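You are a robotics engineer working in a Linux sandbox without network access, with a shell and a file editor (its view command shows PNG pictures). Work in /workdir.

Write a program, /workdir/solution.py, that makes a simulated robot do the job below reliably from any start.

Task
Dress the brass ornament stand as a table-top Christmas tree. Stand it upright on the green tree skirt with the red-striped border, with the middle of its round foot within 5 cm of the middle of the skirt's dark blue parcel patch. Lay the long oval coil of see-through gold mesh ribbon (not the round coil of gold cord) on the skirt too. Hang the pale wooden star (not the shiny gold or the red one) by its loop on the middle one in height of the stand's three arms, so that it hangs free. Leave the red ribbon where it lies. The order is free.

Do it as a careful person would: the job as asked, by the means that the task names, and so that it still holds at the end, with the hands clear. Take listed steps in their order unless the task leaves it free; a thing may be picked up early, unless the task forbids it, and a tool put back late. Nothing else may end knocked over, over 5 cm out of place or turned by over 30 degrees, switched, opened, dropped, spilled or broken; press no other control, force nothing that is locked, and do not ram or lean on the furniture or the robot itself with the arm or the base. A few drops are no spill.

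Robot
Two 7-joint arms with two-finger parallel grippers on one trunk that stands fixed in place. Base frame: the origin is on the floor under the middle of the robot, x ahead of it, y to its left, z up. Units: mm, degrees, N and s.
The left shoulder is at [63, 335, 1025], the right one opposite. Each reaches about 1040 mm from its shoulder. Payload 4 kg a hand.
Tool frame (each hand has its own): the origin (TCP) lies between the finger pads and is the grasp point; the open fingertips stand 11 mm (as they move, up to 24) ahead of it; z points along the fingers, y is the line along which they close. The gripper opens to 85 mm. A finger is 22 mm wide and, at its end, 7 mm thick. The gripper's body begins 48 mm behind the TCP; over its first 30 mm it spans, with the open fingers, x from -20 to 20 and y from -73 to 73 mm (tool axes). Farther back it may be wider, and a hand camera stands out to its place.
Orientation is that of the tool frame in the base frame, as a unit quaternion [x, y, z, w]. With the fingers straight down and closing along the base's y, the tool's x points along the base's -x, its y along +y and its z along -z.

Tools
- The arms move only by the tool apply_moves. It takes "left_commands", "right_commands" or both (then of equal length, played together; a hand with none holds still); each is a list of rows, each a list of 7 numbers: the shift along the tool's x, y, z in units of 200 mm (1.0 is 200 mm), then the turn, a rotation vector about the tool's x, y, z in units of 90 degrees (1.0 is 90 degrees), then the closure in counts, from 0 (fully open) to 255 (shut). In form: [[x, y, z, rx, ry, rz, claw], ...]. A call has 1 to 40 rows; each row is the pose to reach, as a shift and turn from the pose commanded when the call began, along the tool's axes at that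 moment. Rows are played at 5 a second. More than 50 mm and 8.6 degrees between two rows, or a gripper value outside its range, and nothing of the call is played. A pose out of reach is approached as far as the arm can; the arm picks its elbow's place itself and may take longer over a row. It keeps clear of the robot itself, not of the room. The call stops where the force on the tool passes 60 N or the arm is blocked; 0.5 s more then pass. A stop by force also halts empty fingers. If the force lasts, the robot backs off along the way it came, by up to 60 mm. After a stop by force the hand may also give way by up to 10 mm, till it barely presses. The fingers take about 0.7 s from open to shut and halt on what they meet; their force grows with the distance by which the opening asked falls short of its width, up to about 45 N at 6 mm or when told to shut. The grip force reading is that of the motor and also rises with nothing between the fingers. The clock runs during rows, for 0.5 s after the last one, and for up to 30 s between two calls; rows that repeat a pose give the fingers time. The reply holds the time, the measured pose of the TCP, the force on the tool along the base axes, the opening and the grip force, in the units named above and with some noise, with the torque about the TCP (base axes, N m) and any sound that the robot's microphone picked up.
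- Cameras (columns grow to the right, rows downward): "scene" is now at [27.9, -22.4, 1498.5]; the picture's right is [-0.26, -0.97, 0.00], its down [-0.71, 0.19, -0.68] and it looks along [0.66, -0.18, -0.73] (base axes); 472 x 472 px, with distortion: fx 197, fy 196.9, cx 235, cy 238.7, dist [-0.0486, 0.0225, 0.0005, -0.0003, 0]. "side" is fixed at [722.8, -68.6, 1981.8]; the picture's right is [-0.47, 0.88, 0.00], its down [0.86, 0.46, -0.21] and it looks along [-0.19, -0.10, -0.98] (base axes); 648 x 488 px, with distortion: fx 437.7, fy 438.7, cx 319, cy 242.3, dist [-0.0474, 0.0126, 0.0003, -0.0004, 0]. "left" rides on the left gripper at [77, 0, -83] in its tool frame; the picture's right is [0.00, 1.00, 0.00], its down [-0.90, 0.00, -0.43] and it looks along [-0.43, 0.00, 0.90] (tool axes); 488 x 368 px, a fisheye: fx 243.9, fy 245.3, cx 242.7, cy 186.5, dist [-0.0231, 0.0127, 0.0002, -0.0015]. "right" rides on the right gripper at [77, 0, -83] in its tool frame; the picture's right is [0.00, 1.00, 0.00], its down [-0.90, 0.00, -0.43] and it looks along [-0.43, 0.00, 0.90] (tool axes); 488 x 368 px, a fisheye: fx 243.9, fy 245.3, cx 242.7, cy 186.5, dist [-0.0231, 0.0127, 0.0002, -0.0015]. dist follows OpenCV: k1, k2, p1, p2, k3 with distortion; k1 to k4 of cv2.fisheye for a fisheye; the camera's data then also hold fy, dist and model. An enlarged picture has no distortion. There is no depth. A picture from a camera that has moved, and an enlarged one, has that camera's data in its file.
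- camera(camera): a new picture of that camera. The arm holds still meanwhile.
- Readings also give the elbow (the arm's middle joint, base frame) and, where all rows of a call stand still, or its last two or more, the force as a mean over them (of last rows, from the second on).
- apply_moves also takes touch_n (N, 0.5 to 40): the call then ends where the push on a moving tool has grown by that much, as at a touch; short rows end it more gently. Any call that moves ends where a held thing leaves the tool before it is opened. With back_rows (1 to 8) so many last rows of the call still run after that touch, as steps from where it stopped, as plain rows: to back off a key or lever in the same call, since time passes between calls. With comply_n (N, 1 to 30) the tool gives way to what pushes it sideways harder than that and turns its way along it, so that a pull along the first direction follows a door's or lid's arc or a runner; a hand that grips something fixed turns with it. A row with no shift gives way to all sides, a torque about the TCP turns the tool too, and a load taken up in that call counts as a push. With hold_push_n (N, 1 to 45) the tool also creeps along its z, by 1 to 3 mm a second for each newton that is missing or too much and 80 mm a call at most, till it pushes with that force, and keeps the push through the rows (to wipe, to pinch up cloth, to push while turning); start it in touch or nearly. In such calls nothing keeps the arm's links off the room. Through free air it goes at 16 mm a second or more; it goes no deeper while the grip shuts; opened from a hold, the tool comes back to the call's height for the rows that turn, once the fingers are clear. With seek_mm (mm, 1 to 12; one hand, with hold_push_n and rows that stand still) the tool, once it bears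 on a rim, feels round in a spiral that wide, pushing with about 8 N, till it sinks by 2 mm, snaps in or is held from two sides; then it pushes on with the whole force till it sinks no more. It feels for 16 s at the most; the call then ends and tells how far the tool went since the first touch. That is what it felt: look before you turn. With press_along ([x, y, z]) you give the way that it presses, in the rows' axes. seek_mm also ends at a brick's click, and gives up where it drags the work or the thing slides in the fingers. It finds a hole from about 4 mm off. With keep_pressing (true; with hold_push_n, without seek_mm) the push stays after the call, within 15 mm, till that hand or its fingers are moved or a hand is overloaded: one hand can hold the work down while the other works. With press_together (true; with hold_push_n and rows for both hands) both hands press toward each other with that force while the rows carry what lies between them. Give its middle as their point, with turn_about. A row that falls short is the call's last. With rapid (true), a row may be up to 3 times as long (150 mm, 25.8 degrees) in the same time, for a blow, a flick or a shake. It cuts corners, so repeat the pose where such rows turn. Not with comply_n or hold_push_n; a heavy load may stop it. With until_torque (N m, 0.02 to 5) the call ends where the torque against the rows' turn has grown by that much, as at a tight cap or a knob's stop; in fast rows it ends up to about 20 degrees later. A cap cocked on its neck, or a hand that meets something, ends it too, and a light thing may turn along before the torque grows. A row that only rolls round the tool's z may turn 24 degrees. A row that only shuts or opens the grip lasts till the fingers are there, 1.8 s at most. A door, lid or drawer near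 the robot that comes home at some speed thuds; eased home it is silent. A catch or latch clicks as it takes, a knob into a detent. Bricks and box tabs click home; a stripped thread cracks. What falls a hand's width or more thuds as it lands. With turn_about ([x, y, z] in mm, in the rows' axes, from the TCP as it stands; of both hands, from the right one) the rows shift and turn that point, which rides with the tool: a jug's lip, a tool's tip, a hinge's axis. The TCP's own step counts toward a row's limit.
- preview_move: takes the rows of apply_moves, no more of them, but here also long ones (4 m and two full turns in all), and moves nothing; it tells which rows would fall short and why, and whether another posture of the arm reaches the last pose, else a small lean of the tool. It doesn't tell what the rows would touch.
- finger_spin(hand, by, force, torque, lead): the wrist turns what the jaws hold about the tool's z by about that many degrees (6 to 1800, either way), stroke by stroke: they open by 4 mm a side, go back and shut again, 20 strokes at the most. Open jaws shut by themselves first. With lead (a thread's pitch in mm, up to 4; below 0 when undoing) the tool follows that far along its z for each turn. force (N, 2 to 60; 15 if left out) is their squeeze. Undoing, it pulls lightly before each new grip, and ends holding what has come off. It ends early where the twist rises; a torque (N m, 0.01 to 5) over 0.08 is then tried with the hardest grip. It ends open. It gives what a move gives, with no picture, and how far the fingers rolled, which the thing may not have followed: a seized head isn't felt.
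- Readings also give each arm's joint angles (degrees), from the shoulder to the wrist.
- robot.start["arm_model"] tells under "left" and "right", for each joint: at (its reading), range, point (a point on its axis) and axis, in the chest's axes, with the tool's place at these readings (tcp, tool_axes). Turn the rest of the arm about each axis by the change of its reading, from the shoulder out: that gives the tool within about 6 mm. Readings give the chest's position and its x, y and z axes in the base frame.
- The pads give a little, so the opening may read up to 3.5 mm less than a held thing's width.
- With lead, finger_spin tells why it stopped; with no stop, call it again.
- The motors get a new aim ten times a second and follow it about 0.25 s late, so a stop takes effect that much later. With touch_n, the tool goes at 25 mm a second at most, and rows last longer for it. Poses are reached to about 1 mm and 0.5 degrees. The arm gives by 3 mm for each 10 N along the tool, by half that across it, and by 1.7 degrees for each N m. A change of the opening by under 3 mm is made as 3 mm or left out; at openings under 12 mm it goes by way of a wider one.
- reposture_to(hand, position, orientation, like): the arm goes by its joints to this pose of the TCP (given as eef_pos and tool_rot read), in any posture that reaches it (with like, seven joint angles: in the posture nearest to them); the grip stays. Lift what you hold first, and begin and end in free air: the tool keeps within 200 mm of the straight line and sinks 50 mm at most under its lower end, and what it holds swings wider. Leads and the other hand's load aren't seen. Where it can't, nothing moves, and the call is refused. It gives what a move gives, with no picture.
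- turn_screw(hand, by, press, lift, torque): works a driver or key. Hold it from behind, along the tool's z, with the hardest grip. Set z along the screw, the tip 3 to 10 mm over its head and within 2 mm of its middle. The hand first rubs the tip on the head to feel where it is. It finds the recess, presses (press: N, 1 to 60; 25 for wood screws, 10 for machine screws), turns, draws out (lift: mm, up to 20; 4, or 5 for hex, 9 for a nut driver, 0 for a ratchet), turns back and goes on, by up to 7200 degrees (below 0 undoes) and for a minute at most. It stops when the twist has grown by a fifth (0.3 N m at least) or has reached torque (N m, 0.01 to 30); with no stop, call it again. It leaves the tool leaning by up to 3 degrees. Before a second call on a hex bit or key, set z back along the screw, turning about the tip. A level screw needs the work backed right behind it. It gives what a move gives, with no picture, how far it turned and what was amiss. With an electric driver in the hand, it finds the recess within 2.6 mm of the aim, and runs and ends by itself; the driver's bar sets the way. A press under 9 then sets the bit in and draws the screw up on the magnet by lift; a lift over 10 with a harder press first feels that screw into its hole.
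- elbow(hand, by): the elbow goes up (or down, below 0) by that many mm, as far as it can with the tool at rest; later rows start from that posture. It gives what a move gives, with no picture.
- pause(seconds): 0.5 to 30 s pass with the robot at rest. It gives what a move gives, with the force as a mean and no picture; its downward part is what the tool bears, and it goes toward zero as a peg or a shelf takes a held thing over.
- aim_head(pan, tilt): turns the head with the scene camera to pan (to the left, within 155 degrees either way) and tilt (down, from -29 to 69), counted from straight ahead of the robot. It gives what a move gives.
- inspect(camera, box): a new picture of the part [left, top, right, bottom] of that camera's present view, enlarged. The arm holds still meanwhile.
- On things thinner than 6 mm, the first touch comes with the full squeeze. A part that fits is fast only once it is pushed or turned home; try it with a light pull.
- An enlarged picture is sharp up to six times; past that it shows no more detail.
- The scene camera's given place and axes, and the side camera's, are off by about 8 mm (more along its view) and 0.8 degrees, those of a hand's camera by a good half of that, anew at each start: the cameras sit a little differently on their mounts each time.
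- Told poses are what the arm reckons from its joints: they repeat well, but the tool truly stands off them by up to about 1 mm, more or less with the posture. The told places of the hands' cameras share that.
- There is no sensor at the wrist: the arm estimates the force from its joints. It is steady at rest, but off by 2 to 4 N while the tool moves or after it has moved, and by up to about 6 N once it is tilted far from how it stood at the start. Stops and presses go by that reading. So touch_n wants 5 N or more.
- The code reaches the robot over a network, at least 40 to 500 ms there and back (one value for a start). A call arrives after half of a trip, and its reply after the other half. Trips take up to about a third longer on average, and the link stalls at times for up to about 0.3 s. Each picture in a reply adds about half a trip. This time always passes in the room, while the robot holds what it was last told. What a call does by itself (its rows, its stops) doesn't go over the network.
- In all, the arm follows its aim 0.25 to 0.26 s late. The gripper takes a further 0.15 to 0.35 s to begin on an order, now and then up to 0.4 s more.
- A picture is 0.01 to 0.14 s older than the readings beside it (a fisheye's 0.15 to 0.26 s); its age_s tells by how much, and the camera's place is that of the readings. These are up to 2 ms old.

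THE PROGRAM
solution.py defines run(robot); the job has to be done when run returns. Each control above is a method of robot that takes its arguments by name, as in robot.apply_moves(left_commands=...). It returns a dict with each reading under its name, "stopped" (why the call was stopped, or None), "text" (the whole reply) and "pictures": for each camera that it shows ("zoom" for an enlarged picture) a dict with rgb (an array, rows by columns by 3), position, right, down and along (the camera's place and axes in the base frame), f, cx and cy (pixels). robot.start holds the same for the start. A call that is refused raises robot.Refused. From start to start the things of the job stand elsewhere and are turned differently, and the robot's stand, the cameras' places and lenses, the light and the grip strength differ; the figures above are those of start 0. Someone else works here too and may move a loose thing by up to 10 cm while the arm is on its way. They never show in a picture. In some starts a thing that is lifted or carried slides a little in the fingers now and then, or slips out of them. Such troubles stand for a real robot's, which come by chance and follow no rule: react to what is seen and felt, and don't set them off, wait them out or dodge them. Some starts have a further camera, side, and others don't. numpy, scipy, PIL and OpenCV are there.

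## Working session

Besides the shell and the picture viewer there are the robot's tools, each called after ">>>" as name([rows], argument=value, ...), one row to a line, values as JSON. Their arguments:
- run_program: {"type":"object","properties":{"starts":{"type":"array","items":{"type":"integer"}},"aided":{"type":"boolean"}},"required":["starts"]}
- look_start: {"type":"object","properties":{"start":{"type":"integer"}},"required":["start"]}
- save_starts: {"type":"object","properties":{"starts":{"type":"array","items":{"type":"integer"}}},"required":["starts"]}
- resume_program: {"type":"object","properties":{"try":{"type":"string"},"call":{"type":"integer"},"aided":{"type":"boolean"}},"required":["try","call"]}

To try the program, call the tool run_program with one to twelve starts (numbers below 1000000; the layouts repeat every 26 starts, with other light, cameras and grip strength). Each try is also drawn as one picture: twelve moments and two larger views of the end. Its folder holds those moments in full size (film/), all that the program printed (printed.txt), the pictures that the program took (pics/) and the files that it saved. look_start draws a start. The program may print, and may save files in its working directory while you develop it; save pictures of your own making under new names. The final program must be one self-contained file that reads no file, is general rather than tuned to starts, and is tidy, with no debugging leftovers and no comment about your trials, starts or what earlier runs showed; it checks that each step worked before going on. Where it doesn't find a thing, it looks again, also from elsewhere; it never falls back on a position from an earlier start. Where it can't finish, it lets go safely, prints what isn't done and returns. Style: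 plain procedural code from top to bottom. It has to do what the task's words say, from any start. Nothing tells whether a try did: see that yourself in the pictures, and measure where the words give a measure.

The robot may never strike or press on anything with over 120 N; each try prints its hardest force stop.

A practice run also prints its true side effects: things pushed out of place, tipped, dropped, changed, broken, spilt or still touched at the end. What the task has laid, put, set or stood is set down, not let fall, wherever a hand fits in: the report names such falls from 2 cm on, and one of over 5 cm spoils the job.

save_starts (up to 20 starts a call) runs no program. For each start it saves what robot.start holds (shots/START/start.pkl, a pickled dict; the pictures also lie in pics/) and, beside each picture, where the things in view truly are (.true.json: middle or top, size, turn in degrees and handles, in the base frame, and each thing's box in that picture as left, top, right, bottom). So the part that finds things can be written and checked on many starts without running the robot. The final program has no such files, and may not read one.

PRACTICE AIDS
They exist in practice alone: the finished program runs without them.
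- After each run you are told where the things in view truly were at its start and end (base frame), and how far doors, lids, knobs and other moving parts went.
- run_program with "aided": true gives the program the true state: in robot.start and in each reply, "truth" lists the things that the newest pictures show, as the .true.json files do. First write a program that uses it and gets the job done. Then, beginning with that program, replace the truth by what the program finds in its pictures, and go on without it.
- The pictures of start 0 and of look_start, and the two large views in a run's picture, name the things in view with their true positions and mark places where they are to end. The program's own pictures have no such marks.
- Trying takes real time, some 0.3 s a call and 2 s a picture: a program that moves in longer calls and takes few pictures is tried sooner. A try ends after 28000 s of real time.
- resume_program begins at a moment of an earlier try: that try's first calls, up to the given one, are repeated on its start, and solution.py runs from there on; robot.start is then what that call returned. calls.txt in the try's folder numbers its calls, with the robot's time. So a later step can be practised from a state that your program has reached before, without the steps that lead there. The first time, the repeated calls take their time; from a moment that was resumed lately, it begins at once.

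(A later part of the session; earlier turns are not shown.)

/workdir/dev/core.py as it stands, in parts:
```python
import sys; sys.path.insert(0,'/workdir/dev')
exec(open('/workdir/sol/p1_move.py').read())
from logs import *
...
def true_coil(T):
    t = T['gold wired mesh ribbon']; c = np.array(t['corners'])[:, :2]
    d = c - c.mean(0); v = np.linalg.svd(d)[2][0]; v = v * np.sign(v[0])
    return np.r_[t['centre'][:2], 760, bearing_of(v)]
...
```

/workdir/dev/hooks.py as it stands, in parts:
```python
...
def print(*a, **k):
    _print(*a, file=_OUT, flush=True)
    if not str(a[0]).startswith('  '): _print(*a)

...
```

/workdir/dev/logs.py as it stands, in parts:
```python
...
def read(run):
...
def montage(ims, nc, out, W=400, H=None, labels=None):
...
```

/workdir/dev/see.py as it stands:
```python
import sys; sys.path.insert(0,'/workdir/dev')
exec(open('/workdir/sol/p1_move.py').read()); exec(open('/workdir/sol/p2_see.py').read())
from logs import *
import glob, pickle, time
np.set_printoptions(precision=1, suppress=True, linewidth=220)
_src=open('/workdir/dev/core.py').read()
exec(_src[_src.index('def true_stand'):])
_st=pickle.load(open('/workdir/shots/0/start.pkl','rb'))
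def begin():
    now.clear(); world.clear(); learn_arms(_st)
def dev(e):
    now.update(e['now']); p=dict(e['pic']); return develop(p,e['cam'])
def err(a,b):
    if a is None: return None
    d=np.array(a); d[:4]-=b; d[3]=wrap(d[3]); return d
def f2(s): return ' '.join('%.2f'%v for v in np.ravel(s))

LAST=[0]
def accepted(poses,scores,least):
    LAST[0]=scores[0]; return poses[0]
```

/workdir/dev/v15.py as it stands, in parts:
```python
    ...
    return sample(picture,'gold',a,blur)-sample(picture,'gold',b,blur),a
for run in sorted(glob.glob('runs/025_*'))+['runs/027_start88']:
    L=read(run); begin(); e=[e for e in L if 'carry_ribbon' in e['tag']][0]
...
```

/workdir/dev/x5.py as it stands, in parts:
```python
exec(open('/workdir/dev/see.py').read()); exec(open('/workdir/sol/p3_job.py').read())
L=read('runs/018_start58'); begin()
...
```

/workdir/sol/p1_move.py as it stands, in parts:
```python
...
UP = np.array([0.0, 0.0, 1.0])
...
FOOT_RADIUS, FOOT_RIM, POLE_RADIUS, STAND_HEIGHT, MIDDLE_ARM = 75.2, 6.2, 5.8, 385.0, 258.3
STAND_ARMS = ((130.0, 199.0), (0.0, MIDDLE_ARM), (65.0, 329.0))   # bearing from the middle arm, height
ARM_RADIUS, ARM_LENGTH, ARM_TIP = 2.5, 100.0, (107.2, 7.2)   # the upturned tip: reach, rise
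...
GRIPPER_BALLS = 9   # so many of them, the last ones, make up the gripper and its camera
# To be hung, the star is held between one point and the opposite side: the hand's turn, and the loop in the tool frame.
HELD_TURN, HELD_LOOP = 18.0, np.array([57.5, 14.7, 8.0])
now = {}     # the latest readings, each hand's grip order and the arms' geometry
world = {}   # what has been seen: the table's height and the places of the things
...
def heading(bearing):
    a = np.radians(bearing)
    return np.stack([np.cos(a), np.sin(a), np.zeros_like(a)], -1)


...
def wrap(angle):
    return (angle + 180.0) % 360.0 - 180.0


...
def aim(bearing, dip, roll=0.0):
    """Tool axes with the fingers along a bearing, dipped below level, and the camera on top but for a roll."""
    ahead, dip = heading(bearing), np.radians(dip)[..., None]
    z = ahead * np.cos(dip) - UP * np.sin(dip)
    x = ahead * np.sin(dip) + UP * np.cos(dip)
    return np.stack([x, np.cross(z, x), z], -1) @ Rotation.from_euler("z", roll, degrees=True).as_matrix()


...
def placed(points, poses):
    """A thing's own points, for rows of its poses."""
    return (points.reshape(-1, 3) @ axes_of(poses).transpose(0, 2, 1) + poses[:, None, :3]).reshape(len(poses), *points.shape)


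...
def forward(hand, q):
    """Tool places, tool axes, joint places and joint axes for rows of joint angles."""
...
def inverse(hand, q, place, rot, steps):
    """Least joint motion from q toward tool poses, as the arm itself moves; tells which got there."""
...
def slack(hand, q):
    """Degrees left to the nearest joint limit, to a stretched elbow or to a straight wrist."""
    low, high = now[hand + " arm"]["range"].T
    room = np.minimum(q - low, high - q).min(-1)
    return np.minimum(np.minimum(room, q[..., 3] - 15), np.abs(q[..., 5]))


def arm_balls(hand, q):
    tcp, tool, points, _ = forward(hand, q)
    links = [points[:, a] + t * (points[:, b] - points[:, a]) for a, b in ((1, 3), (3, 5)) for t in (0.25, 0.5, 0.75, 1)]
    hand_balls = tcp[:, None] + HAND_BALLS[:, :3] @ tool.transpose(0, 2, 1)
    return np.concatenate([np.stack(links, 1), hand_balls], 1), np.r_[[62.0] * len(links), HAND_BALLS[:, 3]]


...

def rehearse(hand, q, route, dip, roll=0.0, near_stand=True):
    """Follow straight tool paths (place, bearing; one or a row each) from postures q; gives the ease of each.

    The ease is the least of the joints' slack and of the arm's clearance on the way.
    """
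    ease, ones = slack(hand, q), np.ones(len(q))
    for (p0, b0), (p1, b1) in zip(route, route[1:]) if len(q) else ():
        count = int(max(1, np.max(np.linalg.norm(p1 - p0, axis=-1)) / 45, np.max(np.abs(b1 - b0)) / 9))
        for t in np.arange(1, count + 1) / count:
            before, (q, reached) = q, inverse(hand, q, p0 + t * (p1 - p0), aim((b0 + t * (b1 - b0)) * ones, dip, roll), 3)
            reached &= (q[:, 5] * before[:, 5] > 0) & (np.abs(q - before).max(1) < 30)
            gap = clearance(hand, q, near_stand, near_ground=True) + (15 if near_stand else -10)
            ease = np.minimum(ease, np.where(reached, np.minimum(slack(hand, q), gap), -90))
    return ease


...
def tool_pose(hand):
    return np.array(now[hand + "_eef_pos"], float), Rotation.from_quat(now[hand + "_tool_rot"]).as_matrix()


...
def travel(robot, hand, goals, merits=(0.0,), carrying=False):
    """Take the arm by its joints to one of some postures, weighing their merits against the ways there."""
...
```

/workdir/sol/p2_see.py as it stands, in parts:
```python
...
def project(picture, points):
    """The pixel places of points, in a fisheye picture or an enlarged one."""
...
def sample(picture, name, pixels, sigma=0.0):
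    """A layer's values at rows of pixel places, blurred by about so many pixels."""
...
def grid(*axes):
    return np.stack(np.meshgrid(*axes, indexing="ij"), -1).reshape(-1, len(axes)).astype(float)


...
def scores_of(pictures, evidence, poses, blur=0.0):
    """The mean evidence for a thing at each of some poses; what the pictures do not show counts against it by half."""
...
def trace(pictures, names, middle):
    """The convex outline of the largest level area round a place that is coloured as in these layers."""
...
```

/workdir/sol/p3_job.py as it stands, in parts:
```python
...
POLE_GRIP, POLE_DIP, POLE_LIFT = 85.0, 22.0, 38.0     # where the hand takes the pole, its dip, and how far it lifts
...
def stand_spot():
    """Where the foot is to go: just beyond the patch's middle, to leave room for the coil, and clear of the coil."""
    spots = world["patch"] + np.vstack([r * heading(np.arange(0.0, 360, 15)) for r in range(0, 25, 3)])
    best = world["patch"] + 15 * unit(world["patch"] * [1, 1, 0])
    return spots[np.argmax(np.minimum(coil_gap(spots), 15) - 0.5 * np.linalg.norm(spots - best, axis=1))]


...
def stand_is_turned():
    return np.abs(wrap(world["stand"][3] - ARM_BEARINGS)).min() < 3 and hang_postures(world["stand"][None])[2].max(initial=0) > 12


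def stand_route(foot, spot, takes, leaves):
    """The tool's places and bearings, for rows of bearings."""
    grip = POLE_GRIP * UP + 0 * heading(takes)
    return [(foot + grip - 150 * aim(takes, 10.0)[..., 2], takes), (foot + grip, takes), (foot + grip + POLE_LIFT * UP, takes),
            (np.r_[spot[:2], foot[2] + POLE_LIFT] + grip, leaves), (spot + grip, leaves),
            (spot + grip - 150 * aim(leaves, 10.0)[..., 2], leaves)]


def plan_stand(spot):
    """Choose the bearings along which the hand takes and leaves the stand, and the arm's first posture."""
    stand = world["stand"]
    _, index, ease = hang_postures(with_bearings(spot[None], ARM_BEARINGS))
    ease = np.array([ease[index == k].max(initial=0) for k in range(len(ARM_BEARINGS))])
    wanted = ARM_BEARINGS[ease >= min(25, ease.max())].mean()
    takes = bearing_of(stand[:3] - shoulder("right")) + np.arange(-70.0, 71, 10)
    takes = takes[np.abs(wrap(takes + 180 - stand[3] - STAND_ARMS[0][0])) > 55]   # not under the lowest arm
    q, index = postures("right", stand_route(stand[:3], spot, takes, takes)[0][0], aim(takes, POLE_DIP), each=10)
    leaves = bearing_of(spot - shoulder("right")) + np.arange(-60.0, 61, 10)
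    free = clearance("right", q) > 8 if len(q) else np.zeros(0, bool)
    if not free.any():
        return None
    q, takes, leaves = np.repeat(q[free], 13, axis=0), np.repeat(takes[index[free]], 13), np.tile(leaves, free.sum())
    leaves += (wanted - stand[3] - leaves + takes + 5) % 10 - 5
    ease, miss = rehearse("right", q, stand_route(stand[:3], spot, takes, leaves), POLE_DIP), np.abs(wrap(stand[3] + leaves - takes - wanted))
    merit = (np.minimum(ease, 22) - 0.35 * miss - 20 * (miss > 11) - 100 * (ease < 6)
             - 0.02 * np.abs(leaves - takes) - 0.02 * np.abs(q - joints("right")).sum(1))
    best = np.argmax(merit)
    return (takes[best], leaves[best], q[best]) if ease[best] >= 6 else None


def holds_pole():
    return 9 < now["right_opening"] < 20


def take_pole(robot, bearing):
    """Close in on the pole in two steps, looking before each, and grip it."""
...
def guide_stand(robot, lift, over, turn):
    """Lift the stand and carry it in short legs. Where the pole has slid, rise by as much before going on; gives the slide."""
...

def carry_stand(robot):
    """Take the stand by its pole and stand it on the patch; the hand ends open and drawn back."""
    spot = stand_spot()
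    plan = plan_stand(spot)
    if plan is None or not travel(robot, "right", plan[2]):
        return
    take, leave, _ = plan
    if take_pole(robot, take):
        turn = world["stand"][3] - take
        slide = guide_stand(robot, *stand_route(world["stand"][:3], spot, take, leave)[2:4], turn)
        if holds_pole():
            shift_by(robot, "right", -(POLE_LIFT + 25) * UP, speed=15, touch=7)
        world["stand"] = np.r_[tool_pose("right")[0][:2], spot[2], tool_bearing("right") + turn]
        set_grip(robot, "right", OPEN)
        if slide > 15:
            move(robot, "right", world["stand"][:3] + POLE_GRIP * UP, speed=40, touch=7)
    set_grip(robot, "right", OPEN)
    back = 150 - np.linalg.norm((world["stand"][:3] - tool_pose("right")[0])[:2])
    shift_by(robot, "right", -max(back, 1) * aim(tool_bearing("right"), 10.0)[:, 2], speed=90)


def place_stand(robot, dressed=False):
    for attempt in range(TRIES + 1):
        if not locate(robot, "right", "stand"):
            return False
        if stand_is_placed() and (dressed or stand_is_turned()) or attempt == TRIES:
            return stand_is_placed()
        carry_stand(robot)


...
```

```bash
cd /workdir && ls runs/030_start121 runs/030_start121/film; sed -n 88,97p runs/030_start121/calls.txt | cut -c1-400; cat > dev/x6.py <<'E'
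exec(open('/workdir/dev/see.py').read())
begin()
print(now['right arm']['range'])
q=np.array([25,73,18,53,-102,59,116.])
tcp,tool,pts,_=forward('right',q); print(tcp,pts[0])
q2,ok=inverse('right',q,tcp+38*UP,tool,5); print(q2-q,ok)
L=read('runs/030_start121')
for e in L:
    if 86<=e['n']<=94: print(e['n'],e['cam'],e['now']['left_joint angles'],e['now']['left_eef_pos'],e['now']['right_joint angles'],e['now']['right_elbow'],e['now']['left_elbow'])
E
python3 dev/x6.py; sed -n 215,300p runs/030_start121/trace.txt | cut -c1-200 | grep -A14 'carry_stand $'
```

```text
runs/030_start121:
calls.txt
film
film.png
log.pkl
pics
printed.txt
solution.py
trace.txt

runs/030_start121/film:
00_0s.png
01_29s.png
02_59s.png
03_83s.png
04_106s.png
05_140s.png
06_181s.png
07_233s.png
08_292s.png
09_367s.png
10_460s.png
11_546s.png
88 142.3 s apply_moves
89 142.5 s camera
90 146.9 s apply_moves
91 149.1 s apply_moves
92 149.2 s camera
93 149.6 s inspect
94 151.9 s apply_moves
95 154.6 s apply_moves
96 156.8 s apply_moves
97 158.0 s apply_moves
[[-175.  175.]
 [-126.  126.]
 [-175.  175.]
 [   2.  145.]
 [-175.  175.]
 [-117.  117.]
 [-175.  175.]]
[[760.1 151.2 850.2]] [[  59.9 -329.9  896.6]
 [  62.1 -334.7 1025. ]
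 [ 247.2 -255.6 1086.5]
 [ 427.5 -164.9 1146.2]
 [ 597.9 -135.6 1029.5]
 [ 685.6 -123.7  971.4]
 [ 726.    25.1  905.9]]
[[ 0.4 -3.5  0.9  0.7  1.9  0.5 -3.3]] [ True]
87 right [-84.1, 41.1, -39.9, 84.0, -46.9, 87.4, 115.2] [478.0, 535.1, 1135.1] [16.5, 63.0, 18.8, 73.3, -100.6, 70.7, 129.1] [421.9, -229.0, 1213.8] [81.0, 602.9, 1345.0]
89 right [-84.1, 41.1, -39.9, 84.0, -46.9, 87.4, 115.2] [477.9, 535.2, 1135.2] [20.8, 67.0, 16.9, 64.6, -101.8, 64.4, 123.9] [425.1, -197.0, 1187.1] [81.0, 602.9, 1345.0]
92 left [-84.1, 41.1, -39.9, 84.0, -46.9, 87.4, 115.2] [478.0, 535.1, 1135.2] [25.2, 72.6, 17.6, 52.6, -102.4, 59.0, 115.9] [426.0, -163.9, 1149.2] [81.0, 602.9, 1345.0]
93 left [-84.1, 41.1, -39.9, 84.0, -46.9, 87.4, 115.2] [478.0, 535.1, 1135.2] [25.2, 72.6, 17.6, 52.6, -102.4, 59.0, 115.9] [426.0, -163.9, 1149.2] [81.0, 602.9, 1345.0]
  > carry_stand 
   #177 t324 repost r p[580, 73, 1020] q[18, 27, -20, 111, 13, -16, 4] F[-1.8, -0.3, -0.6] o85.1/0  
   #178 t326 repost r p[638, 41, 884] q[11, 51, -19, 113, 19, -47, 9] F[-2.6, 0.0, -1.3] o85.1/0  
    @ find_post [736.9 142.4 776.9 281.4] 0.85 ok err [-2.  -3.2  6.9 -1.6]
   #180 t329 apply_ r p[688, 95, 874] q[15, 56, -19, 99, 18, -39, 8] F[-3.8, -0.4, -1.3] o85.1/0  
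    @ find_post [739.1 145.2 774.3 281.4] 0.81 ok err [ 0.2 -0.4  4.3 -1.6]
   #182 t333 apply_ r p[739, 144, 859] q[19, 63, -19, 84, 17, -30, 7] F[-2.3, -0.1, 0.2] o85.1/0  
   #183 t336 apply_ r p[739, 144, 860] q[19, 62, -19, 84, 17, -30, 7] F[-2.7, 0.5, 0.1] o11.5/40  
    @ find_held_stand [739.8 145.3 779.  286.4] 0.68 ok err [ 1.  -0.4  9.   3.4]
    @@ sag -4.1 true 4.9
      ## TRUE 186 brass ornament stand [756.0, 142.0, 962.0] -> [755.0, 143.0, 998.0] 168.0 0
   #186 t338 apply_ r p[739, 145, 896] q[19, 59, -20, 84, 17, -27, 6] F[-3.2, 1.0, -11.3] o11.5/40  
    @ find_held_stand [739.2 145.5 812.  282.4] 0.56 ok err [ 1.3 -1.1  7.  -0.6]
    @@ sag -1.1 true 5.9
      ## TRUE 189 brass ornament stand [755.0, 143.0, 999.0] -> [765.0, 146.0, 1002.0] 155.0 0
```

View /workdir/runs/030_start121/film/06_181s.png

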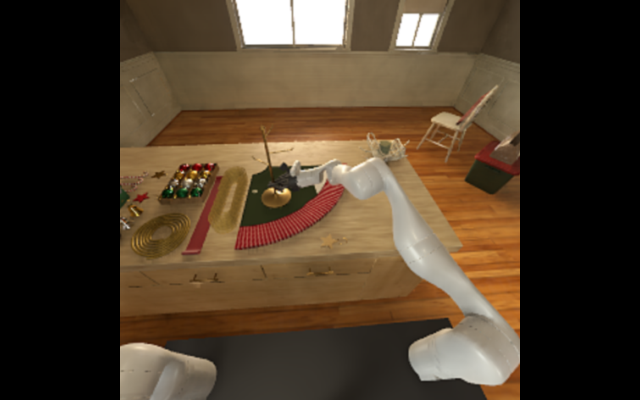

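```bash
cd /workdir && cat > solution.py <<'E'
import numpy as np
from scipy.spatial.transform import Rotation
def run(robot):
    s=robot.start
    R=Rotation.from_quat(s['right_tool_rot']).as_matrix()
    d=np.array([0,0,38.])@R/200
    rows=[[*(d*t),0,0,0,255] for t in (0.1,0.35,0.65,0.9,1)]
    print(robot.preview_move(right_commands=rows)['text'])
    r=robot.apply_moves(right_commands=rows); print(r['text'])
    r=robot.pause(seconds=1); print(r['text'])
    r=robot.apply_moves(right_commands=[[*(d*t),0,0,0,255] for t in np.linspace(0.05,1,20)]); print(r['text'])
    r=robot.pause(seconds=1); print(r['text'])
E
```

```text
(no output)
```

>>> resume_program(try="030_start121", call=93)

```text
start 121: the program ran to its end; ended at 160 s after 5 calls; force stops 0; side effects: ornament stand is still touched; picture: runs/031_start121/film.png
truly, at the start (base frame, mm): brass ornament stand middle [729.0, -311.0, 952.0], turned -127.0 degrees; tree skirt middle [776.0, 66.0, 766.0], its own corners [[629.0, -86.0, 771.0], [630.0, -85.0, 776.0], [629.0, -86.0, 762.0], [629.0, -86.0, 767.0]], 26% lying open; gold wired mesh ribbon middle [758.0, 382.0, 792.0], its own corners [[619.0, 375.0, 760.0], [619.0, 375.0, 823.0], [781.0, 442.0, 823.0], [781.0, 442.0, 760.0]], 14% lying open; wooden star ornament middle [480.0, -103.0, 764.0], turned -180.0 degrees; middle arm of the stand top [788.0, -339.0, 1022.0], turned 78.0 degrees
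truly, at the end (base frame, mm): brass ornament stand middle [774.0, 156.0, 965.0], turned 168.0 degrees; tree skirt middle [776.0, 66.0, 766.0], its own corners [[629.0, -86.0, 771.0], [630.0, -85.0, 776.0], [629.0, -86.0, 762.0], [629.0, -86.0, 767.0]], 26% lying open; gold wired mesh ribbon middle [758.0, 382.0, 792.0], its own corners [[619.0, 375.0, 760.0], [619.0, 375.0, 823.0], [781.0, 442.0, 823.0], [781.0, 442.0, 760.0]], 14% lying open; wooden star ornament middle [480.0, -103.0, 764.0], turned -180.0 degrees; middle arm of the stand top [776.0, 94.0, 1037.0], turned 13.0 degrees; red ribbon middle [696.0, 481.0, 762.0], its own corners [[925.0, 512.0, 767.0], [925.0, 449.0, 767.0], [463.0, 450.0, 762.0], [463.0, 512.0, 762.0]], 38% lying open; right back drawer middle [604.0, -42.0, 584.0], slid to 0.0 (shut 0.0, open 320.0); gold cord garland middle [564.0, 648.0, 765.0]; banded green bauble middle [768.0, 575.0, 798.0], turned -135.0 degrees; banded silver bauble middle [839.0, 575.0, 798.0], turned -135.0 degrees; banded gold bauble middle [909.0, 575.0, 798.0], turned -135.0 degrees; middle back drawer middle [604.0, 474.0, 584.0], slid to 0.0 (shut 0.0, open 320.0)
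truly, parts that move: right back drawer slides from 0 (shut) to 320 (open) mm: 0 at the start, 0 to 0 on the way, 0 at the end; middle back drawer slides from 0 (shut) to 320 (open) mm: 0 at the start, 0 to 0 on the way, 0 at the end
54, 0.281]
left_contact_force: [1.6, -0.3, 0.3]
left_mean force: [1.55, -0.34, 0.33]
left_ft_torque: [0.27, 0.25, -0.6]
left_opening: 85.1
left_grip_force: 0.0
left_joint angles: [-84.1, 41.1, -39.9, 84.0, -46.9, 87.4, 115.2]
left_elbow: [81.0, 603.1, 1344.9]
right_eef_pos: [754.8, 157.7, 862.8]
right_tool_rot: [0.666, 0.502, 0.432, -0.343]
right_contact_force: [-3.1, 2.4, -4.0]
right_mean force: [-2.91, 2.01, -4.62]
right_ft_torque: [0.0, -0.13, -0.29]
right_opening: 11.5
right_grip_force: 39.1
right_joint angles: [25.2, 71.6, 17.0, 53.3, -100.3, 58.7, 113.8]
right_elbow: [423.8, -164.9, 1155.9]
chest position: [0.1, 0.1, 1024.8]
chest axes: [[1.0, 0.0, -0.0001], [0.0, 1.0, 0.0], [0.0001, 0.0, 1.0]]
head pan, tilt: [-4.1, 46.8]
stops so far: 1
t: 158.6
left_eef_pos: [478.1, 535.3, 1134.9]
left_tool_rot: [0.704, -0.365, 0.54, 0.28]
left_contact_force: [1.3, 0.1, 0.3]
left_ft_torque: [0.22, 0.23, -0.6]
left_opening: 85.1
left_grip_force: 0.2
left_joint angles: [-84.1, 41.1, -39.9, 84.0, -46.9, 87.4, 115.2]
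left_elbow: [81.0, 603.1, 1344.9]
right_eef_pos: [751.1, 156.3, 865.6]
right_tool_rot: [0.677, 0.5, 0.415, -0.346]
right_contact_force: [-3.1, 0.4, -5.5]
right_ft_torque: [-0.04, -0.14, -0.43]
right_opening: 11.5
right_grip_force: 40.0
right_joint angles: [25.1, 70.8, 16.8, 53.2, -97.4, 58.6, 110.1]
right_elbow: [422.9, -166.1, 1161.0]
right joints allow a turn about the tool's z of: [280.0, -60.0]
chest position: [0.1, 0.1, 1024.8]
chest axes: [[1.0, 0.0, -0.0001], [0.0, 1.0, 0.0], [0.0001, 0.0, 1.0]]
head pan, tilt: [-4.1, 46.8]
stops so far: 2
stopped in row 20 (right hand): the arm was blocked; the commanded pose is now the measured one
t: 160.2
left_eef_pos: [478.1, 535.2, 1134.9]
left_tool_rot: [0.704, -0.365, 0.54, 0.28]
left_contact_force: [1.5, 0.1, 0.3]
left_mean force: [1.43, 0.14, 0.33]
left_ft_torque: [0.21, 0.26, -0.6]
left_opening: 85.1
left_grip_force: 0.0
left_joint angles: [-84.1, 41.1, -39.9, 84.0, -46.9, 87.4, 115.2]
left_elbow: [81.0, 603.1, 1344.9]
right_eef_pos: [750.9, 156.1, 865.2]
right_tool_rot: [0.676, 0.5, 0.415, -0.347]
right_contact_force: [-3.7, 1.2, -2.9]
right_mean force: [-3.67, 0.93, -3.42]
right_ft_torque: [-0.09, -0.13, -0.43]
right_opening: 11.5
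right_grip_force: 39.4
right_joint angles: [25.1, 70.8, 16.7, 53.4, -97.7, 58.6, 110.5]
right_elbow: [422.9, -166.1, 1161.0]
chest position: [0.1, 0.1, 1024.8]
chest axes: [[1.0, 0.0, -0.0001], [0.0, 1.0, 0.0], [0.0001, 0.0, 1.0]]
head pan, tilt: [-4.1, 46.8]
stops so far: 2
```

```bash
cd /workdir && head -24 runs/031_start121/printed.txt | cut -c1-400; grep -n "stopped\|right_eef" runs/031_start121/printed.txt
```

```text
every row is in reach
t: 151.9
left_eef_pos: [478.1, 535.2, 1134.9]
left_tool_rot: [0.704, -0.365, 0.54, 0.28]
left_contact_force: [1.6, -0.4, 0.3]
left_ft_torque: [0.27, 0.25, -0.6]
left_opening: 85.1
left_grip_force: 0.1
left_joint angles: [-84.1, 41.1, -39.9, 84.0, -46.9, 87.4, 115.2]
left_elbow: [81.0, 603.1, 1344.9]
right_eef_pos: [754.7, 157.8, 862.9]
right_tool_rot: [0.666, 0.503, 0.431, -0.343]
right_contact_force: [-2.6, 1.2, -5.2]
right_ft_torque: [-0.03, -0.17, -0.32]
right_opening: 11.5
right_grip_force: 39.6
right_joint angles: [25.2, 71.6, 17.0, 53.3, -100.3, 58.7, 113.8]
right_elbow: [423.8, -164.9, 1155.9]
right joints allow a turn about the tool's z of: [280.0, -60.0]
chest position: [0.1, 0.1, 1024.8]
chest axes: [[1.0, 0.0, -0.0001], [0.0, 1.0, 0.0], [0.0001, 0.0, 1.0]]
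head pan, tilt: [-4.1, 46.8]
stops so far: 1
stopped in row 5 (right hand): the arm was blocked; the commanded pose is now the measured one
11:right_eef_pos: [754.7, 157.8, 862.9]
24:stopped in row 5 (right hand): the arm was blocked; the commanded pose is now the measured one
35:right_eef_pos: [754.8, 157.7, 862.8]
57:right_eef_pos: [751.1, 156.3, 865.6]
70:stopped in row 20 (right hand): the arm was blocked; the commanded pose is now the measured one
81:right_eef_pos: [750.9, 156.1, 865.2]
```

```bash
cd /workdir && cat > dev/x7.py <<'E'
exec(open('/workdir/dev/see.py').read())
import re
begin()
def moment(q):
    tcp,tool,pts,axes=forward('right',q); pts=pts[0]; s=pts[1]
    ms=[(6.35,pts[1]+0.15*(pts[3]-pts[1])),(3.5,pts[1]+0.8*(pts[3]-pts[1])),(3.5,pts[3]+0.17*(pts[5]-pts[3])),(3.5,pts[3]+0.65*(pts[5]-pts[3])),(1.8,pts[5]),(1.2,pts[6]),(1.3,tcp[0]-110*tool[0,:,2]),(1.07,tcp[0])]
    M=sum(np.cross((p-s)/1000,-9.81*m*UP) for m,p in ms)
    return abs(M@axes[0,1]), np.hypot(*(tcp[0]-s)[:2]), np.hypot(*(pts[5]-s)[:2])
R=[]
for f in sorted(glob.glob('runs/0[12]*/trace.txt')+glob.glob('runs/030*/trace.txt')):
    best=None
    for l in open(f):
        m=re.match(r'\s+#(\d+) t(\d+) (\S+) r p(\[.*?\]) q(\[.*?\]) F(\[.*?\]) o([\d.]+)/(\d+) (.*)',l)
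        if m and 9<float(m[7])<20:
            F=eval(m[6]); q=np.array(eval(m[5]),float)
            if F[2]<-8 or 'blocked' in l: R.append((*moment(q),f[5:-10],m[1],m[4],m[5],F[2],'BLOCKED' if 'blocked' in l else ''))
R.sort(reverse=True)
for r in R[:32]: print('%.1f %.0f %.0f'%r[:3],*r[3:])
print(len(R))
E
python3 dev/x7.py
```

```text
89.5 798 701 012_start33 57 [689, 153, 857] [15, 80, -7, 34, 114, -72, -73] -8.1 
89.2 790 694 014_start0 67 [687, 153, 860] [18, 78, 6, 38, -79, 76, 112] -10.3 
89.1 788 694 014_start0 80 [681, 153, 861] [18, 78, 6, 38, -78, 76, 110] -7.8 BLOCKED
89.0 790 693 014_start0 150 [687, 154, 889] [56, 76, -9, 39, -99, -76, 70] -9.4 
89.0 788 693 014_start0 66 [681, 151, 862] [18, 77, 7, 39, -79, 76, 111] -10.4 
88.9 818 691 025_start82 95 [748, 109, 874] [10, 76, -9, 40, 113, -64, -72] -8.5 
88.8 783 690 014_start0 151 [684, 148, 861] [56, 77, -9, 40, -99, -76, 68] -10.4 BLOCKED
88.5 849 659 030_start121 94 [755, 158, 863] [25, 72, 17, 53, -100, 59, 114] -5.5 BLOCKED
88.4 781 689 014_start0 93 [675, 151, 862] [18, 76, 6, 41, -78, 76, 112] -8.5 BLOCKED
88.3 782 684 014_start0 107 [673, 150, 860] [20, 76, 11, 43, -84, 77, 115] -9.1 
87.9 845 653 030_start121 110 [750, 158, 862] [25, 71, 17, 55, -100, 58, 115] -6.4 BLOCKED
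87.9 773 682 014_start0 106 [668, 148, 863] [20, 75, 12, 44, -83, 78, 114] -8.9 
87.7 846 652 030_start121 76 [756, 155, 865] [48, 71, -6, 55, -86, -52, 63] -9.7 
87.2 840 648 030_start121 126 [746, 152, 863] [25, 70, 16, 57, -101, 59, 117] -5.1 BLOCKED
87.0 828 672 030_start117 120 [761, 105, 896] [8, 71, -14, 48, 113, -55, -70] -8.6 
87.0 810 670 017_start59 83 [710, 154, 895] [16, 71, -4, 49, 105, -62, -68] -11.7 
86.8 772 674 015_start62 56 [690, 109, 857] [57, 74, 2, 47, -106, -71, 62] -9.0 
86.6 850 654 015_start58 58 [748, 173, 920] [55, 67, 7, 55, 84, 48, -117] -2.4 BLOCKED
86.5 830 642 030_start121 142 [740, 148, 863] [25, 69, 17, 59, -101, 60, 117] -6.4 BLOCKED
86.4 767 672 013_start36 58 [694, 101, 875] [56, 72, 0, 48, -106, -72, 63] -9.6 
86.2 767 670 012_start36 58 [694, 100, 874] [56, 72, 1, 49, -106, -71, 63] -8.1 
86.0 744 669 030_start120 79 [663, 111, 892] [50, 73, -26, 49, -85, -88, 62] -9.8 
86.0 827 664 030_start117 89 [762, 106, 889] [5, 72, -23, 51, 120, -48, -70] -8.3 
85.4 809 661 025_start86 84 [703, 159, 884] [10, 72, -21, 52, 119, -52, -68] -11.2 
85.2 788 644 014_start0 172 [687, 153, 888] [50, 69, -19, 58, -83, -71, 61] -10.5 
85.2 788 644 014_start0 171 [686, 154, 890] [50, 69, -19, 58, -83, -71, 61] -10.3 
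85.2 836 684 012_start43 57 [743, 152, 942] [73, 89, 101, 44, -43, 52, -60] -8.9 
85.2 766 674 015_start62 54 [692, 109, 950] [57, 66, 1, 47, -109, -74, 71] -9.0 
85.1 831 686 012_start43 59 [744, 151, 876] [73, 96, 102, 43, -45, 52, -65] -8.7 
85.1 769 672 012_start36 56 [695, 102, 944] [56, 66, 1, 48, -108, -73, 69] -9.3 
85.1 854 629 018_start58 88 [759, 163, 888] [53, 65, 8, 63, 93, 37, -124] -9.3 
84.7 762 667 013_start36 56 [694, 101, 944] [56, 66, 0, 50, -107, -73, 68] -10.5 
456
```

```bash
cd /workdir && python3 - <<'E'
import re
p='sol/p1_move.py'; s=open(p).read()
s=s.replace('''def arm_balls(hand, q):''','''def strain(hand, q, load):
    """The torque (N m) that the arm's weight and a load (kg) put on the shoulder's lifting joint."""
    tcp, _, points, axes = forward(hand, q)
    levers = np.stack([points[:, 3], points[:, 5], tcp], -1) - points[:, 1, :, None]
    return 9.81e-3 * np.abs((np.cross(levers @ (ARM_MASSES + [0, 0, load]), UP) * axes[:, 1]).sum(-1))


def arm_balls(hand, q):''')
s=s.replace('''# To be hung, the star''','''# An arm's mass (kg), lumped at its elbow, wrist and tool, and the most torque (N m) under which its shoulder still lifts.
ARM_MASSES, SHOULDER_TORQUE = np.array([7.9, 6.0, 1.15]), 86.0
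# To be hung, the star''')
s=s.replace('''def rehearse(hand, q, route, dip, roll=0.0, near_stand=True):
    """Follow straight tool paths (place, bearing; one or a row each) from postures q; gives the ease of each.

    The ease is the least of the joints' slack and of the arm's clearance on the way.
    """''','''def rehearse(hand, q, route, dip, roll=0.0, load=0.0, near_stand=True):
    """Follow straight tool paths (place, bearing; one or a row each) from postures q; gives the ease of each.

    The ease is the least of the joints' slack, the arm's clearance and the shoulder's spare strength on the way.
    """''')
s=s.replace('''            ease = np.minimum(ease, np.where(reached, np.minimum(slack(hand, q), gap), -90))''','''            spare = 4 * (SHOULDER_TORQUE - strain(hand, q, load))
            ease = np.where(reached, np.min([ease, slack(hand, q), gap, spare], axis=0), -90)''')
s=s.replace("STAND_ARMS = ","STAND_MASS = 1.07\nSTAND_ARMS = ",1)
open(p,'w').write(s)
p='sol/p3_job.py'; s=open(p).read()
s=s.replace('''def plan_stand(spot):
    """Choose the bearings along which the hand takes and leaves the stand, and the arm's first posture."""''','''def plan_stand(spot, failed):
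    """Choose the bearings along which the hand takes and leaves the stand, and the arm's first posture."""''')
s=s.replace('''    ease, miss = rehearse("right", q, stand_route(stand[:3], spot, takes, leaves), POLE_DIP), np.abs(wrap(stand[3] + leaves - takes - wanted))
    merit = (np.minimum(ease, 22) - 0.35 * miss - 20 * (miss > 11) - 100 * (ease < 6)
             - 0.02''','''    ease = rehearse("right", q, stand_route(stand[:3], spot, takes, leaves), POLE_DIP, load=STAND_MASS)
    miss, repeats = np.abs(wrap(stand[3] + leaves - takes - wanted)), sum(np.abs(wrap(takes - take)) < 15 for take in failed)
    merit = (np.minimum(ease, 22) - 0.35 * miss - 20 * (miss > 11) - 100 * (ease < 6) - 15 * repeats
             - 0.02''')
s=s.replace('''def carry_stand(robot):
    """Take the stand by its pole and stand it on the patch; the hand ends open and drawn back."""
    spot = stand_spot()
    plan = plan_stand(spot)
    if plan is None or not travel(robot, "right", plan[2]):
        return
    take, leave, _ = plan
    if take_pole(robot, take):
        turn = world["stand"][3] - take
        slide = guide_stand(robot, *stand_route(world["stand"][:3], spot, take, leave)[2:4], turn)
        if holds_pole():
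''','''def carry_stand(robot, failed):
    """Take the stand by its pole, stand it on the patch and draw back. A bearing that did not serve is added to failed."""
    spot = stand_spot()
    plan = plan_stand(spot, failed)
    if plan is None:
        return
    take, leave, posture = plan
    failed.append(take)
    if not travel(robot, "right", posture):
        return
    if take_pole(robot, take):
        turn = world["stand"][3] - take
        slide = guide_stand(robot, *stand_route(world["stand"][:3], spot, take, leave)[2:4], turn)
        if tool_pose("right")[0][2] > spot[2] + POLE_GRIP + POLE_LIFT / 2:
            failed.pop()
        if holds_pole():
''')
s=s.replace('''def place_stand(robot, dressed=False):
    for''','''def place_stand(robot, dressed=False):
    failed = []
    for''').replace("        carry_stand(robot)\n","        carry_stand(robot, failed)\n")
open(p,'w').write(s)
E
cat dev/x5.py; ls dev; sed -n '/def true_stand/,$p' dev/core.py | head -40
```

```text
exec(open('/workdir/dev/see.py').read()); exec(open('/workdir/sol/p3_job.py').read())
L=read('runs/018_start58'); begin()
i=[i for i,e in enumerate(L) if 'carry_ribbon' in e['tag']][0]
now.update(L[i-1]['now']); W=dict(L[i]['world']); W['table']=float(W['table'])
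print(W['patch'],W['coil'],W['stand'])
for dx,dy in ((0,0),(0,-50),(0,-100),(-50,0),(-50,-100),(-100,0),(-100,-50),(-100,-100)):
    d=np.array([dx,dy,0.]); world.update(W); world['patch']=W['patch']+d; world['skirt']=W['skirt']+d[:2]; world['coil']=W['coil']+np.r_[d,0]
    world['stand']=np.r_[stand_spot(),float(sys.argv[1])]
    p=plan_ribbon()
    if p is None: print(dx,dy,'none'); continue
    pinch,route,dip,q=p
    ease=rehearse('left',q[None],route,dip,near_stand=False)
    leave,b=route[-2]; bed=np.r_[leave-turned(pinch,b),b]
    print(dx,dy,pinch[0],'dip',dip,'bearing',b,'ease',ease,'margin %.0f'%coil_margin(bed),'bed',bed[:2]-d[:2],'q',q)
    q=q[None]; gaps=[]
    for (p0,b0),(p1,b1) in zip(route,route[1:]):
        g=[]
        for t in np.linspace(0,1,8)[1:]:
            q,ok=inverse('left',q,p0+t*(p1-p0),aim(np.array([b0+t*(b1-b0)]),dip),3); c,r=arm_balls('left',q); g.append((stand_distance(c)-r).min())
        gaps.append(min(g))
    print('     ',pinch,np.array(gaps))
base.py
both.sh
build.sh
c1.py
c2.py
c3.py
cat.py
core.py
ends.py
events.py
ex1.py
ex2.py
ex3.py
ex4.py
ex5.py
exp1.py
exp2.py
f1.py
f2.py
f3.py
hooks.py
hooks2.py
hov.py
kin.py
kin2.py
logs.py
mont.py
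p3_old.py
rep.py
s1.py
see.py
sl2.py
sl3.py
slides.py
stack.py
stub_see.py
summ.py
t1.py
t2.py
t3.py
t4.py
t5.py
t6.py
v1.py
v10.py
v11.py
v12.py
v13.py
v14.py
v15.py
v2.py
v3.py
v4.py
v5.py
v6.py
v7.py
v8.py
v9.py
vis.py
w1.py
w2.py
w3.py
x1.py
x2.py
x3.py
x4.py
x5.py
x6.py
x7.py
def true_stand(T):
    st = T['brass ornament stand']
    return np.array([*(np.array(st['centre']) + 17.5 * heading(st['yaw']))[:2], st['foot_top_z'][0], wrap(st['yaw'] + 115)])
def true_star(T):
    t = T['wooden star ornament']; b = wrap(t['yaw'] + 90)
    return np.r_[np.array(t['centre']) * [1, 1, 0] + t['foot_top_z'][0] * UP - 23 * heading(b), b]
def true_coil(T):
    t = T['gold wired mesh ribbon']; c = np.array(t['corners'])[:, :2]
    d = c - c.mean(0); v = np.linalg.svd(d)[2][0]; v = v * np.sign(v[0])
    return np.r_[t['centre'][:2], 760, bearing_of(v)]
def draw(p, pts, s=3, box=None, col=(0, 255, 0), im=None):
    uv = project(p, np.reshape(pts, (-1, 3)))
    if box is None:
        lo = np.maximum(uv.min(0) - 20, 0).astype(int); hi = np.minimum(uv.max(0) + 20, p['rgb'].shape[1::-1]).astype(int)
    else: lo, hi = np.array(box[:2]), np.array(box[2:])
    if im is None:
        if (hi - lo).min() < 4: return np.zeros((9, 9, 3), np.uint8)
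        im = cv2.resize(p['rgb'][lo[1]:hi[1], lo[0]:hi[0]], None, fx=s, fy=s, interpolation=cv2.INTER_CUBIC)
    for q in (uv - lo + 0.5) * s - 0.5:
        if np.abs(q).max() < 1e4: cv2.circle(im, tuple(np.round(q).astype(int)), 1, col, -1)
    return im
```

```bash
cd /workdir && cat > dev/x8.py <<'E'
exec(open('/workdir/dev/see.py').read()); exec(open('/workdir/sol/p3_job.py').read())
import os
from multiprocessing import Pool
runs={}
for f in sorted(glob.glob('runs/02[0-7]_*')+glob.glob('runs/030_*')+glob.glob('runs/01[7-9]_*'))[::-1]:
    if os.path.exists(f+'/log.pkl'): runs.setdefault(int(f.split('start')[1])%26,f)
def job(k):
    f=runs[k]; L=read(f); begin()
    i=[i for i,e in enumerate(L) if 'carry_stand' in e['tag']][0]
    now.update(L[i-1]['now']); W=dict(L[i]['world']); W['table']=float(W['table']); world.update(W)
    out='%2d %s patch %s stand %s'%(k,f[5:],W['patch'][:2].round(),W['stand'].round())
    for n in range(4):
        spot=stand_spot(); p=plan_stand(spot,[])
        if p is None: return out+' NONE'
        take,leave,q=p; st=world['stand']
        route=stand_route(st[:3],spot,np.array([take]),np.array([leave]))
        e=rehearse('right',q[None],route,POLE_DIP,load=STAND_MASS)[0]
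        S=[]; qq=q[None]
        for (p0,b0),(p1,b1) in zip(route,route[1:]):
            for t in np.linspace(0,1,12)[1:]:
                qq,_=inverse('right',qq,p0+t*(p1-p0),aim(b0+t*(b1-b0),POLE_DIP),3); S.append(strain('right',qq,STAND_MASS)[0])
        world['stand']=np.r_[spot,st[3]+leave-take]
        out+=' | take %.0f leave %.0f ease %.0f strain %.1f -> %.0f'%(take,leave,e,max(S),world['stand'][3]%360)
        if stand_is_turned(): return out
    return out+' UNTURNED'
print(sorted(runs))
with Pool(4) as P:
    for o in P.imap(job,sorted(runs)): print(o)
E
nproc; time python3 dev/x8.py
```

```text
2
[0, 1, 2, 3, 4, 5, 6, 7, 8, 9, 10, 11, 12, 13, 14, 15, 16, 17, 19, 20, 21, 22, 24, 25]
 0 025_start78 patch [693. 151.] stand [ 475. -452.  764.  332.] | take 54 leave 19 ease 9 strain 76.8 -> 298 | take 67 leave 27 ease -90 strain 79.2 -> 258
 1 025_start79 patch [692.  57.] stand [ 444. -526.  761.  306.] | take 43 leave 55 ease 20 strain 70.0 -> 318 | take 51 leave -9 ease 26 strain 77.4 -> 258
 2 025_start80 patch [738.  54.] stand [ 547. -483.  754.   26.] | take -87 leave 72 ease -90 strain 80.6 -> 185 | take 9 leave 69 ease -90 strain 79.7 -> 245
 3 025_start81 patch [644. 155.] stand [ 591. -352.  762.  146.] | take -52 leave 62 ease 20 strain 72.9 -> 260
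 4 025_start82 patch [736. 106.] stand [ 680. -546.  757.   92.] | take -79 leave 74 ease 10 strain 83.6 -> 245
 5 025_start83 patch [688. 158.] stand [ 618. -260.  759.  203.] | take -53 leave 5 ease 21 strain 80.7 -> 260
 6 025_start84 patch [741. 156.] stand [ 540. -421.  763.  173.] | take -61 leave 21 ease 21 strain 80.7 -> 255
 7 025_start85 patch [694. 156.] stand [ 682. -379.  756.  109.] | take -64 leave 74 ease -90 strain 83.1 -> 248
 8 025_start86 patch [689. 154.] stand [ 627. -379.  756.   49.] | take -75 leave 54 ease 23 strain 75.9 -> 178 | take 18 leave 68 ease -90 strain 78.2 -> 228 | take 38 leave 68 ease -90 strain 78.4 -> 258
 9 025_start87 patch [642.  55.] stand [ 527. -582.  762.  337.] | take 42 leave 5 ease 6 strain 70.4 -> 300 | take 93 leave 63 ease 22 strain 80.5 -> 270
10 027_start88 patch [692. 110.] stand [ 662. -256.  772.  329.    6.   -4.] | take 67 leave -4 ease 23 strain 80.3 -> 258
11 025_start89 patch [743.  61.] stand [ 495. -535.  762.  320.] | take 45 leave -10 ease 9 strain 82.7 -> 265
12 030_start116 patch [688. 153.] stand [ 562. -370.  754.  244.] | take 56 leave 72 ease 26 strain 79.4 -> 260
13 030_start117 patch [747. 102.] stand [ 797. -443.  756.   48.] | take -59 leave 58 ease 21 strain 80.8 -> 165 | take 12 leave 62 ease -90 strain 80.2 -> 215 | take 12 leave 52 ease 23 strain 78.7 -> 255
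14 030_start118 patch [636. 152.] stand [ 561. -427.  761.  183.] | take -81 leave -3 ease 19 strain 80.3 -> 260
15 030_start119 patch [641. 108.] stand [ 635. -407.  756.  140.] | take -58 leave 62 ease 19 strain 70.1 -> 260
16 030_start120 patch [647. 108.] stand [ 645. -401.  754.   10.] | take 63 leave -7 ease 20 strain 78.8 -> 300 | take 57 leave 17 ease 23 strain 71.9 -> 260
17 030_start121 patch [744. 155.] stand [ 724. -328.  758.  350.] | take 60 leave 16 ease 19 strain 81.1 -> 305 | take 55 leave 15 ease -90 strain 81.1 -> 265
19 030_start123 patch [741. 152.] stand [ 567. -387.  765.  148.] | take -76 leave 30 ease 23 strain 80.3 -> 255
20 030_start124 patch [743. 153.] stand [ 806. -396.  761.  175.] | take -35 leave 45 ease 23 strain 80.2 -> 255
21 030_start125 patch [693.  54.] stand [ 579. -578.  758.  195.] | take 14 leave 77 ease 24 strain 78.8 -> 258
22 030_start126 patch [690. 103.] stand [ 492. -334.  753.  118.] | take -70 leave 59 ease 20 strain 74.3 -> 248
24 030_start128 patch [686. 109.] stand [ 723. -433.  758.  274.] | take 31 leave 18 ease 26 strain 74.4 -> 260
25 030_start129 patch [693. 106.] stand [ 522. -531.  755.  121.] | take -94 leave 43 ease 22 strain 73.1 -> 258
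real	0m18.233s
user	0m34.132s
sys	0m1.608s
```

```bash
cd /workdir && sed -i 's/S=\[\]; qq=q\[None\]/S=[]; qq=q[None]; K=[]; D=[]/; s/qq,_=inverse(\(.*\)); S.append(\(.*\))$/q0=qq; qq,ok=inverse(\1); S.append(\2); K.append(slack("right",qq)[0]); D.append(np.abs(qq-q0).max() if ok[0] else 999)/; s/ease %.0f strain %.1f -> %.0f.%(take,leave,e,max(S),/ease %.0f slack %.0f dq %.0f strain %.1f -> %.0f'"'"'%(take,leave,e,min(K),max(D),max(S),/' dev/x8.py && python3 dev/x8.py | grep -- -90
```

```text
 0 025_start78 patch [693. 151.] stand [ 475. -452.  764.  332.] | take 54 leave 19 ease 9 slack 9 dq 17 strain 76.8 -> 298 | take 67 leave 27 ease -90 slack 26 dq 12 strain 79.2 -> 258
 2 025_start80 patch [738.  54.] stand [ 547. -483.  754.   26.] | take -87 leave 72 ease -90 slack 19 dq 38 strain 80.6 -> 185 | take 9 leave 69 ease -90 slack 26 dq 19 strain 79.7 -> 245
 7 025_start85 patch [694. 156.] stand [ 682. -379.  756.  109.] | take -64 leave 74 ease -90 slack 19 dq 39 strain 83.1 -> 248
 8 025_start86 patch [689. 154.] stand [ 627. -379.  756.   49.] | take -75 leave 54 ease 23 slack 24 dq 21 strain 75.9 -> 178 | take 18 leave 68 ease -90 slack 24 dq 19 strain 78.2 -> 228 | take 38 leave 68 ease -90 slack 25 dq 11 strain 78.4 -> 258
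13 030_start117 patch [747. 102.] stand [ 797. -443.  756.   48.] | take -59 leave 58 ease 21 slack 27 dq 25 strain 80.8 -> 165 | take 12 leave 62 ease -90 slack 21 dq 18 strain 80.2 -> 215 | take 12 leave 52 ease 23 slack 22 dq 11 strain 78.7 -> 255
17 030_start121 patch [744. 155.] stand [ 724. -328.  758.  350.] | take 60 leave 16 ease 19 slack 20 dq 22 strain 81.1 -> 305 | take 55 leave 15 ease -90 slack 16 dq 13 strain 81.1 -> 265
```

```bash
cd /workdir && cat > dev/v16.py <<'E'
exec(open('/workdir/dev/see.py').read())
def ev(picture,poses,blur,side):
    wall=np.r_[grid(np.arange(20,151,15),[side*45],[20,40]), [150,0,30]+42*heading(np.arange(-60.,61,15))]
    hole=np.r_[grid(np.arange(20,151,15),[-side*10],[0]),grid(np.arange(20,151,15),[side*72],[63]), [150,0,63]+75*heading(np.arange(-60.,61,15))]
    a,b=project(picture,placed(wall,poses)),project(picture,placed(hole,poses))
    return sample(picture,'gold',a,blur)-sample(picture,'gold',b,blur),a
ims=[]
for run in sorted(glob.glob('runs/030_*'))+['runs/027_start88','runs/029_start96']:
    L=read(run); begin(); e=[e for e in L if 'carry_ribbon' in e['tag']][0]
    world.update(e['world']); P=[dev(e)]; c=world['coil']; side=1
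    ys=np.arange(-100,101,12.5)
    print(run[5:],f2(scores_of(P,lambda p,q,b:ev(p,q,b,side),c+np.c_[0*ys,ys,0*ys,0*ys],3)),'|',f2(scores_of(P,lambda p,q,b:ev(p,q,b,side),c+np.c_[ys,0*ys,0*ys,0*ys][::4],3)), err(c,true_coil(e['truth'])))
    im=P[0]['rgb'].copy()
    wall=np.r_[grid(np.arange(20,151,15),[side*45],[20,40]), [150,0,30]+42*heading(np.arange(-60.,61,15))]
    hole=np.r_[grid(np.arange(20,151,15),[-side*10],[0]),grid(np.arange(20,151,15),[side*72],[63]), [150,0,63]+75*heading(np.arange(-60.,61,15))]
    for pts,col in ((wall,(0,255,0)),(hole,(255,0,255))):
        for u in project(P[0],placed(pts,c[None])[0]): cv2.circle(im,tuple(np.round(u).astype(int)),1,col,-1)
    ims+=[im,np.uint8(255*np.repeat(P[0]['gold'][...,None],3,2))]
montage(ims[:8],2,'hov',W=560)
E
python3 dev/v16.py
```

```text
030_start116 0.09 -0.01 0.12 -0.11 -0.30 -0.10 0.28 0.59 0.54 0.48 0.26 0.04 -0.01 -0.09 -0.06 -0.10 0.00 | 0.05 0.17 0.54 0.47 0.36 [-7.4  2.4 10.1  0.2]
030_start117 -0.03 -0.07 0.02 0.25 0.01 -0.10 -0.12 -0.05 0.21 0.38 0.51 0.52 0.32 0.06 -0.01 -0.05 -0.01 | -0.11 -0.14 0.21 0.29 0.25 [ -3.6 -11.3  -0.4  -1.7]
030_start118 0.03 0.00 0.08 -0.01 -0.14 -0.14 -0.01 0.36 0.45 0.52 0.29 0.10 -0.09 -0.11 -0.12 -0.13 -0.03 | -0.09 0.09 0.45 0.45 0.37 [-9.2 -2.3  5.  -0.8]
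030_start119 0.05 0.02 0.18 0.05 -0.21 -0.14 -0.04 0.22 0.46 0.53 0.50 0.32 0.06 -0.10 -0.11 -0.04 -0.10 | -0.07 0.09 0.46 0.43 0.33 [-6.8 -0.7 -5.1  0.2]
030_start120 -0.12 -0.02 0.16 0.17 -0.19 -0.16 -0.13 0.22 0.44 0.52 0.52 0.30 0.04 -0.10 -0.12 -0.11 -0.18 | 0.05 0.24 0.44 0.47 0.31 [-3.6 -4.5 -0.6  0.2]
030_start121 -0.11 -0.02 0.12 0.24 -0.18 -0.13 -0.09 0.17 0.35 0.48 0.55 0.42 0.21 0.01 -0.03 -0.03 -0.09 | 0.01 0.05 0.35 0.41 0.34 [-6.1 -7.3  0.  -0.8]
030_start123 -0.09 -0.02 0.11 0.09 -0.20 -0.12 -0.07 0.29 0.41 0.49 0.50 0.38 0.18 0.01 -0.01 -0.00 -0.09 | -0.04 0.06 0.41 0.46 0.38 [-6.8 -3.8 -3.3 -0.8]
030_start124 -0.07 -0.01 0.04 0.10 -0.11 -0.14 -0.12 0.08 0.39 0.50 0.52 0.34 0.11 -0.04 -0.10 -0.04 -0.12 | -0.12 -0.04 0.39 0.45 0.36 [-7.4 -5.1 -0.2 -0.8]
030_start125 -0.04 -0.01 0.09 0.04 -0.16 -0.12 0.04 0.38 0.44 0.59 0.39 0.19 0.04 -0.03 -0.11 -0.05 -0.04 | -0.08 0.01 0.44 0.47 0.39 [-4.6 -2.2  3.4 -0.8]
030_start126 -0.03 0.01 0.15 -0.01 -0.20 -0.14 -0.01 0.33 0.44 0.53 0.40 0.20 0.04 -0.04 -0.10 -0.07 -0.06 | -0.07 0.05 0.44 0.47 0.37 [-8.3 -1.1  0.7 -0.8]
030_start128 0.06 0.00 0.01 -0.16 -0.25 -0.05 0.47 0.58 0.54 0.33 0.14 0.02 -0.05 -0.13 -0.07 -0.01 0.06 | 0.04 0.11 0.54 0.47 0.31 [-9.6  5.2  9.1  1.1]
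030_start129 -0.14 -0.01 0.11 0.25 -0.18 -0.14 -0.12 0.10 0.43 0.51 0.54 0.42 0.19 -0.01 -0.08 -0.04 -0.10 | -0.06 0.06 0.43 0.43 0.35 [-7.1 -5.1 -1.  -0.8]
027_start88 -0.01 0.01 0.15 -0.02 -0.28 -0.15 0.06 0.45 0.54 0.58 0.42 0.21 0.03 -0.12 -0.12 -0.14 -0.17 | 0.10 0.18 0.54 0.50 0.38 [-3.9  1.8 -1.9  0.2]
029_start96 0.07 -0.01 0.02 -0.07 -0.19 -0.10 0.30 0.51 0.54 0.47 0.21 0.03 -0.14 -0.11 -0.10 -0.10 0.02 | -0.05 0.16 0.54 0.47 0.33 [-8.6  2.8  4.7  2.1]
```

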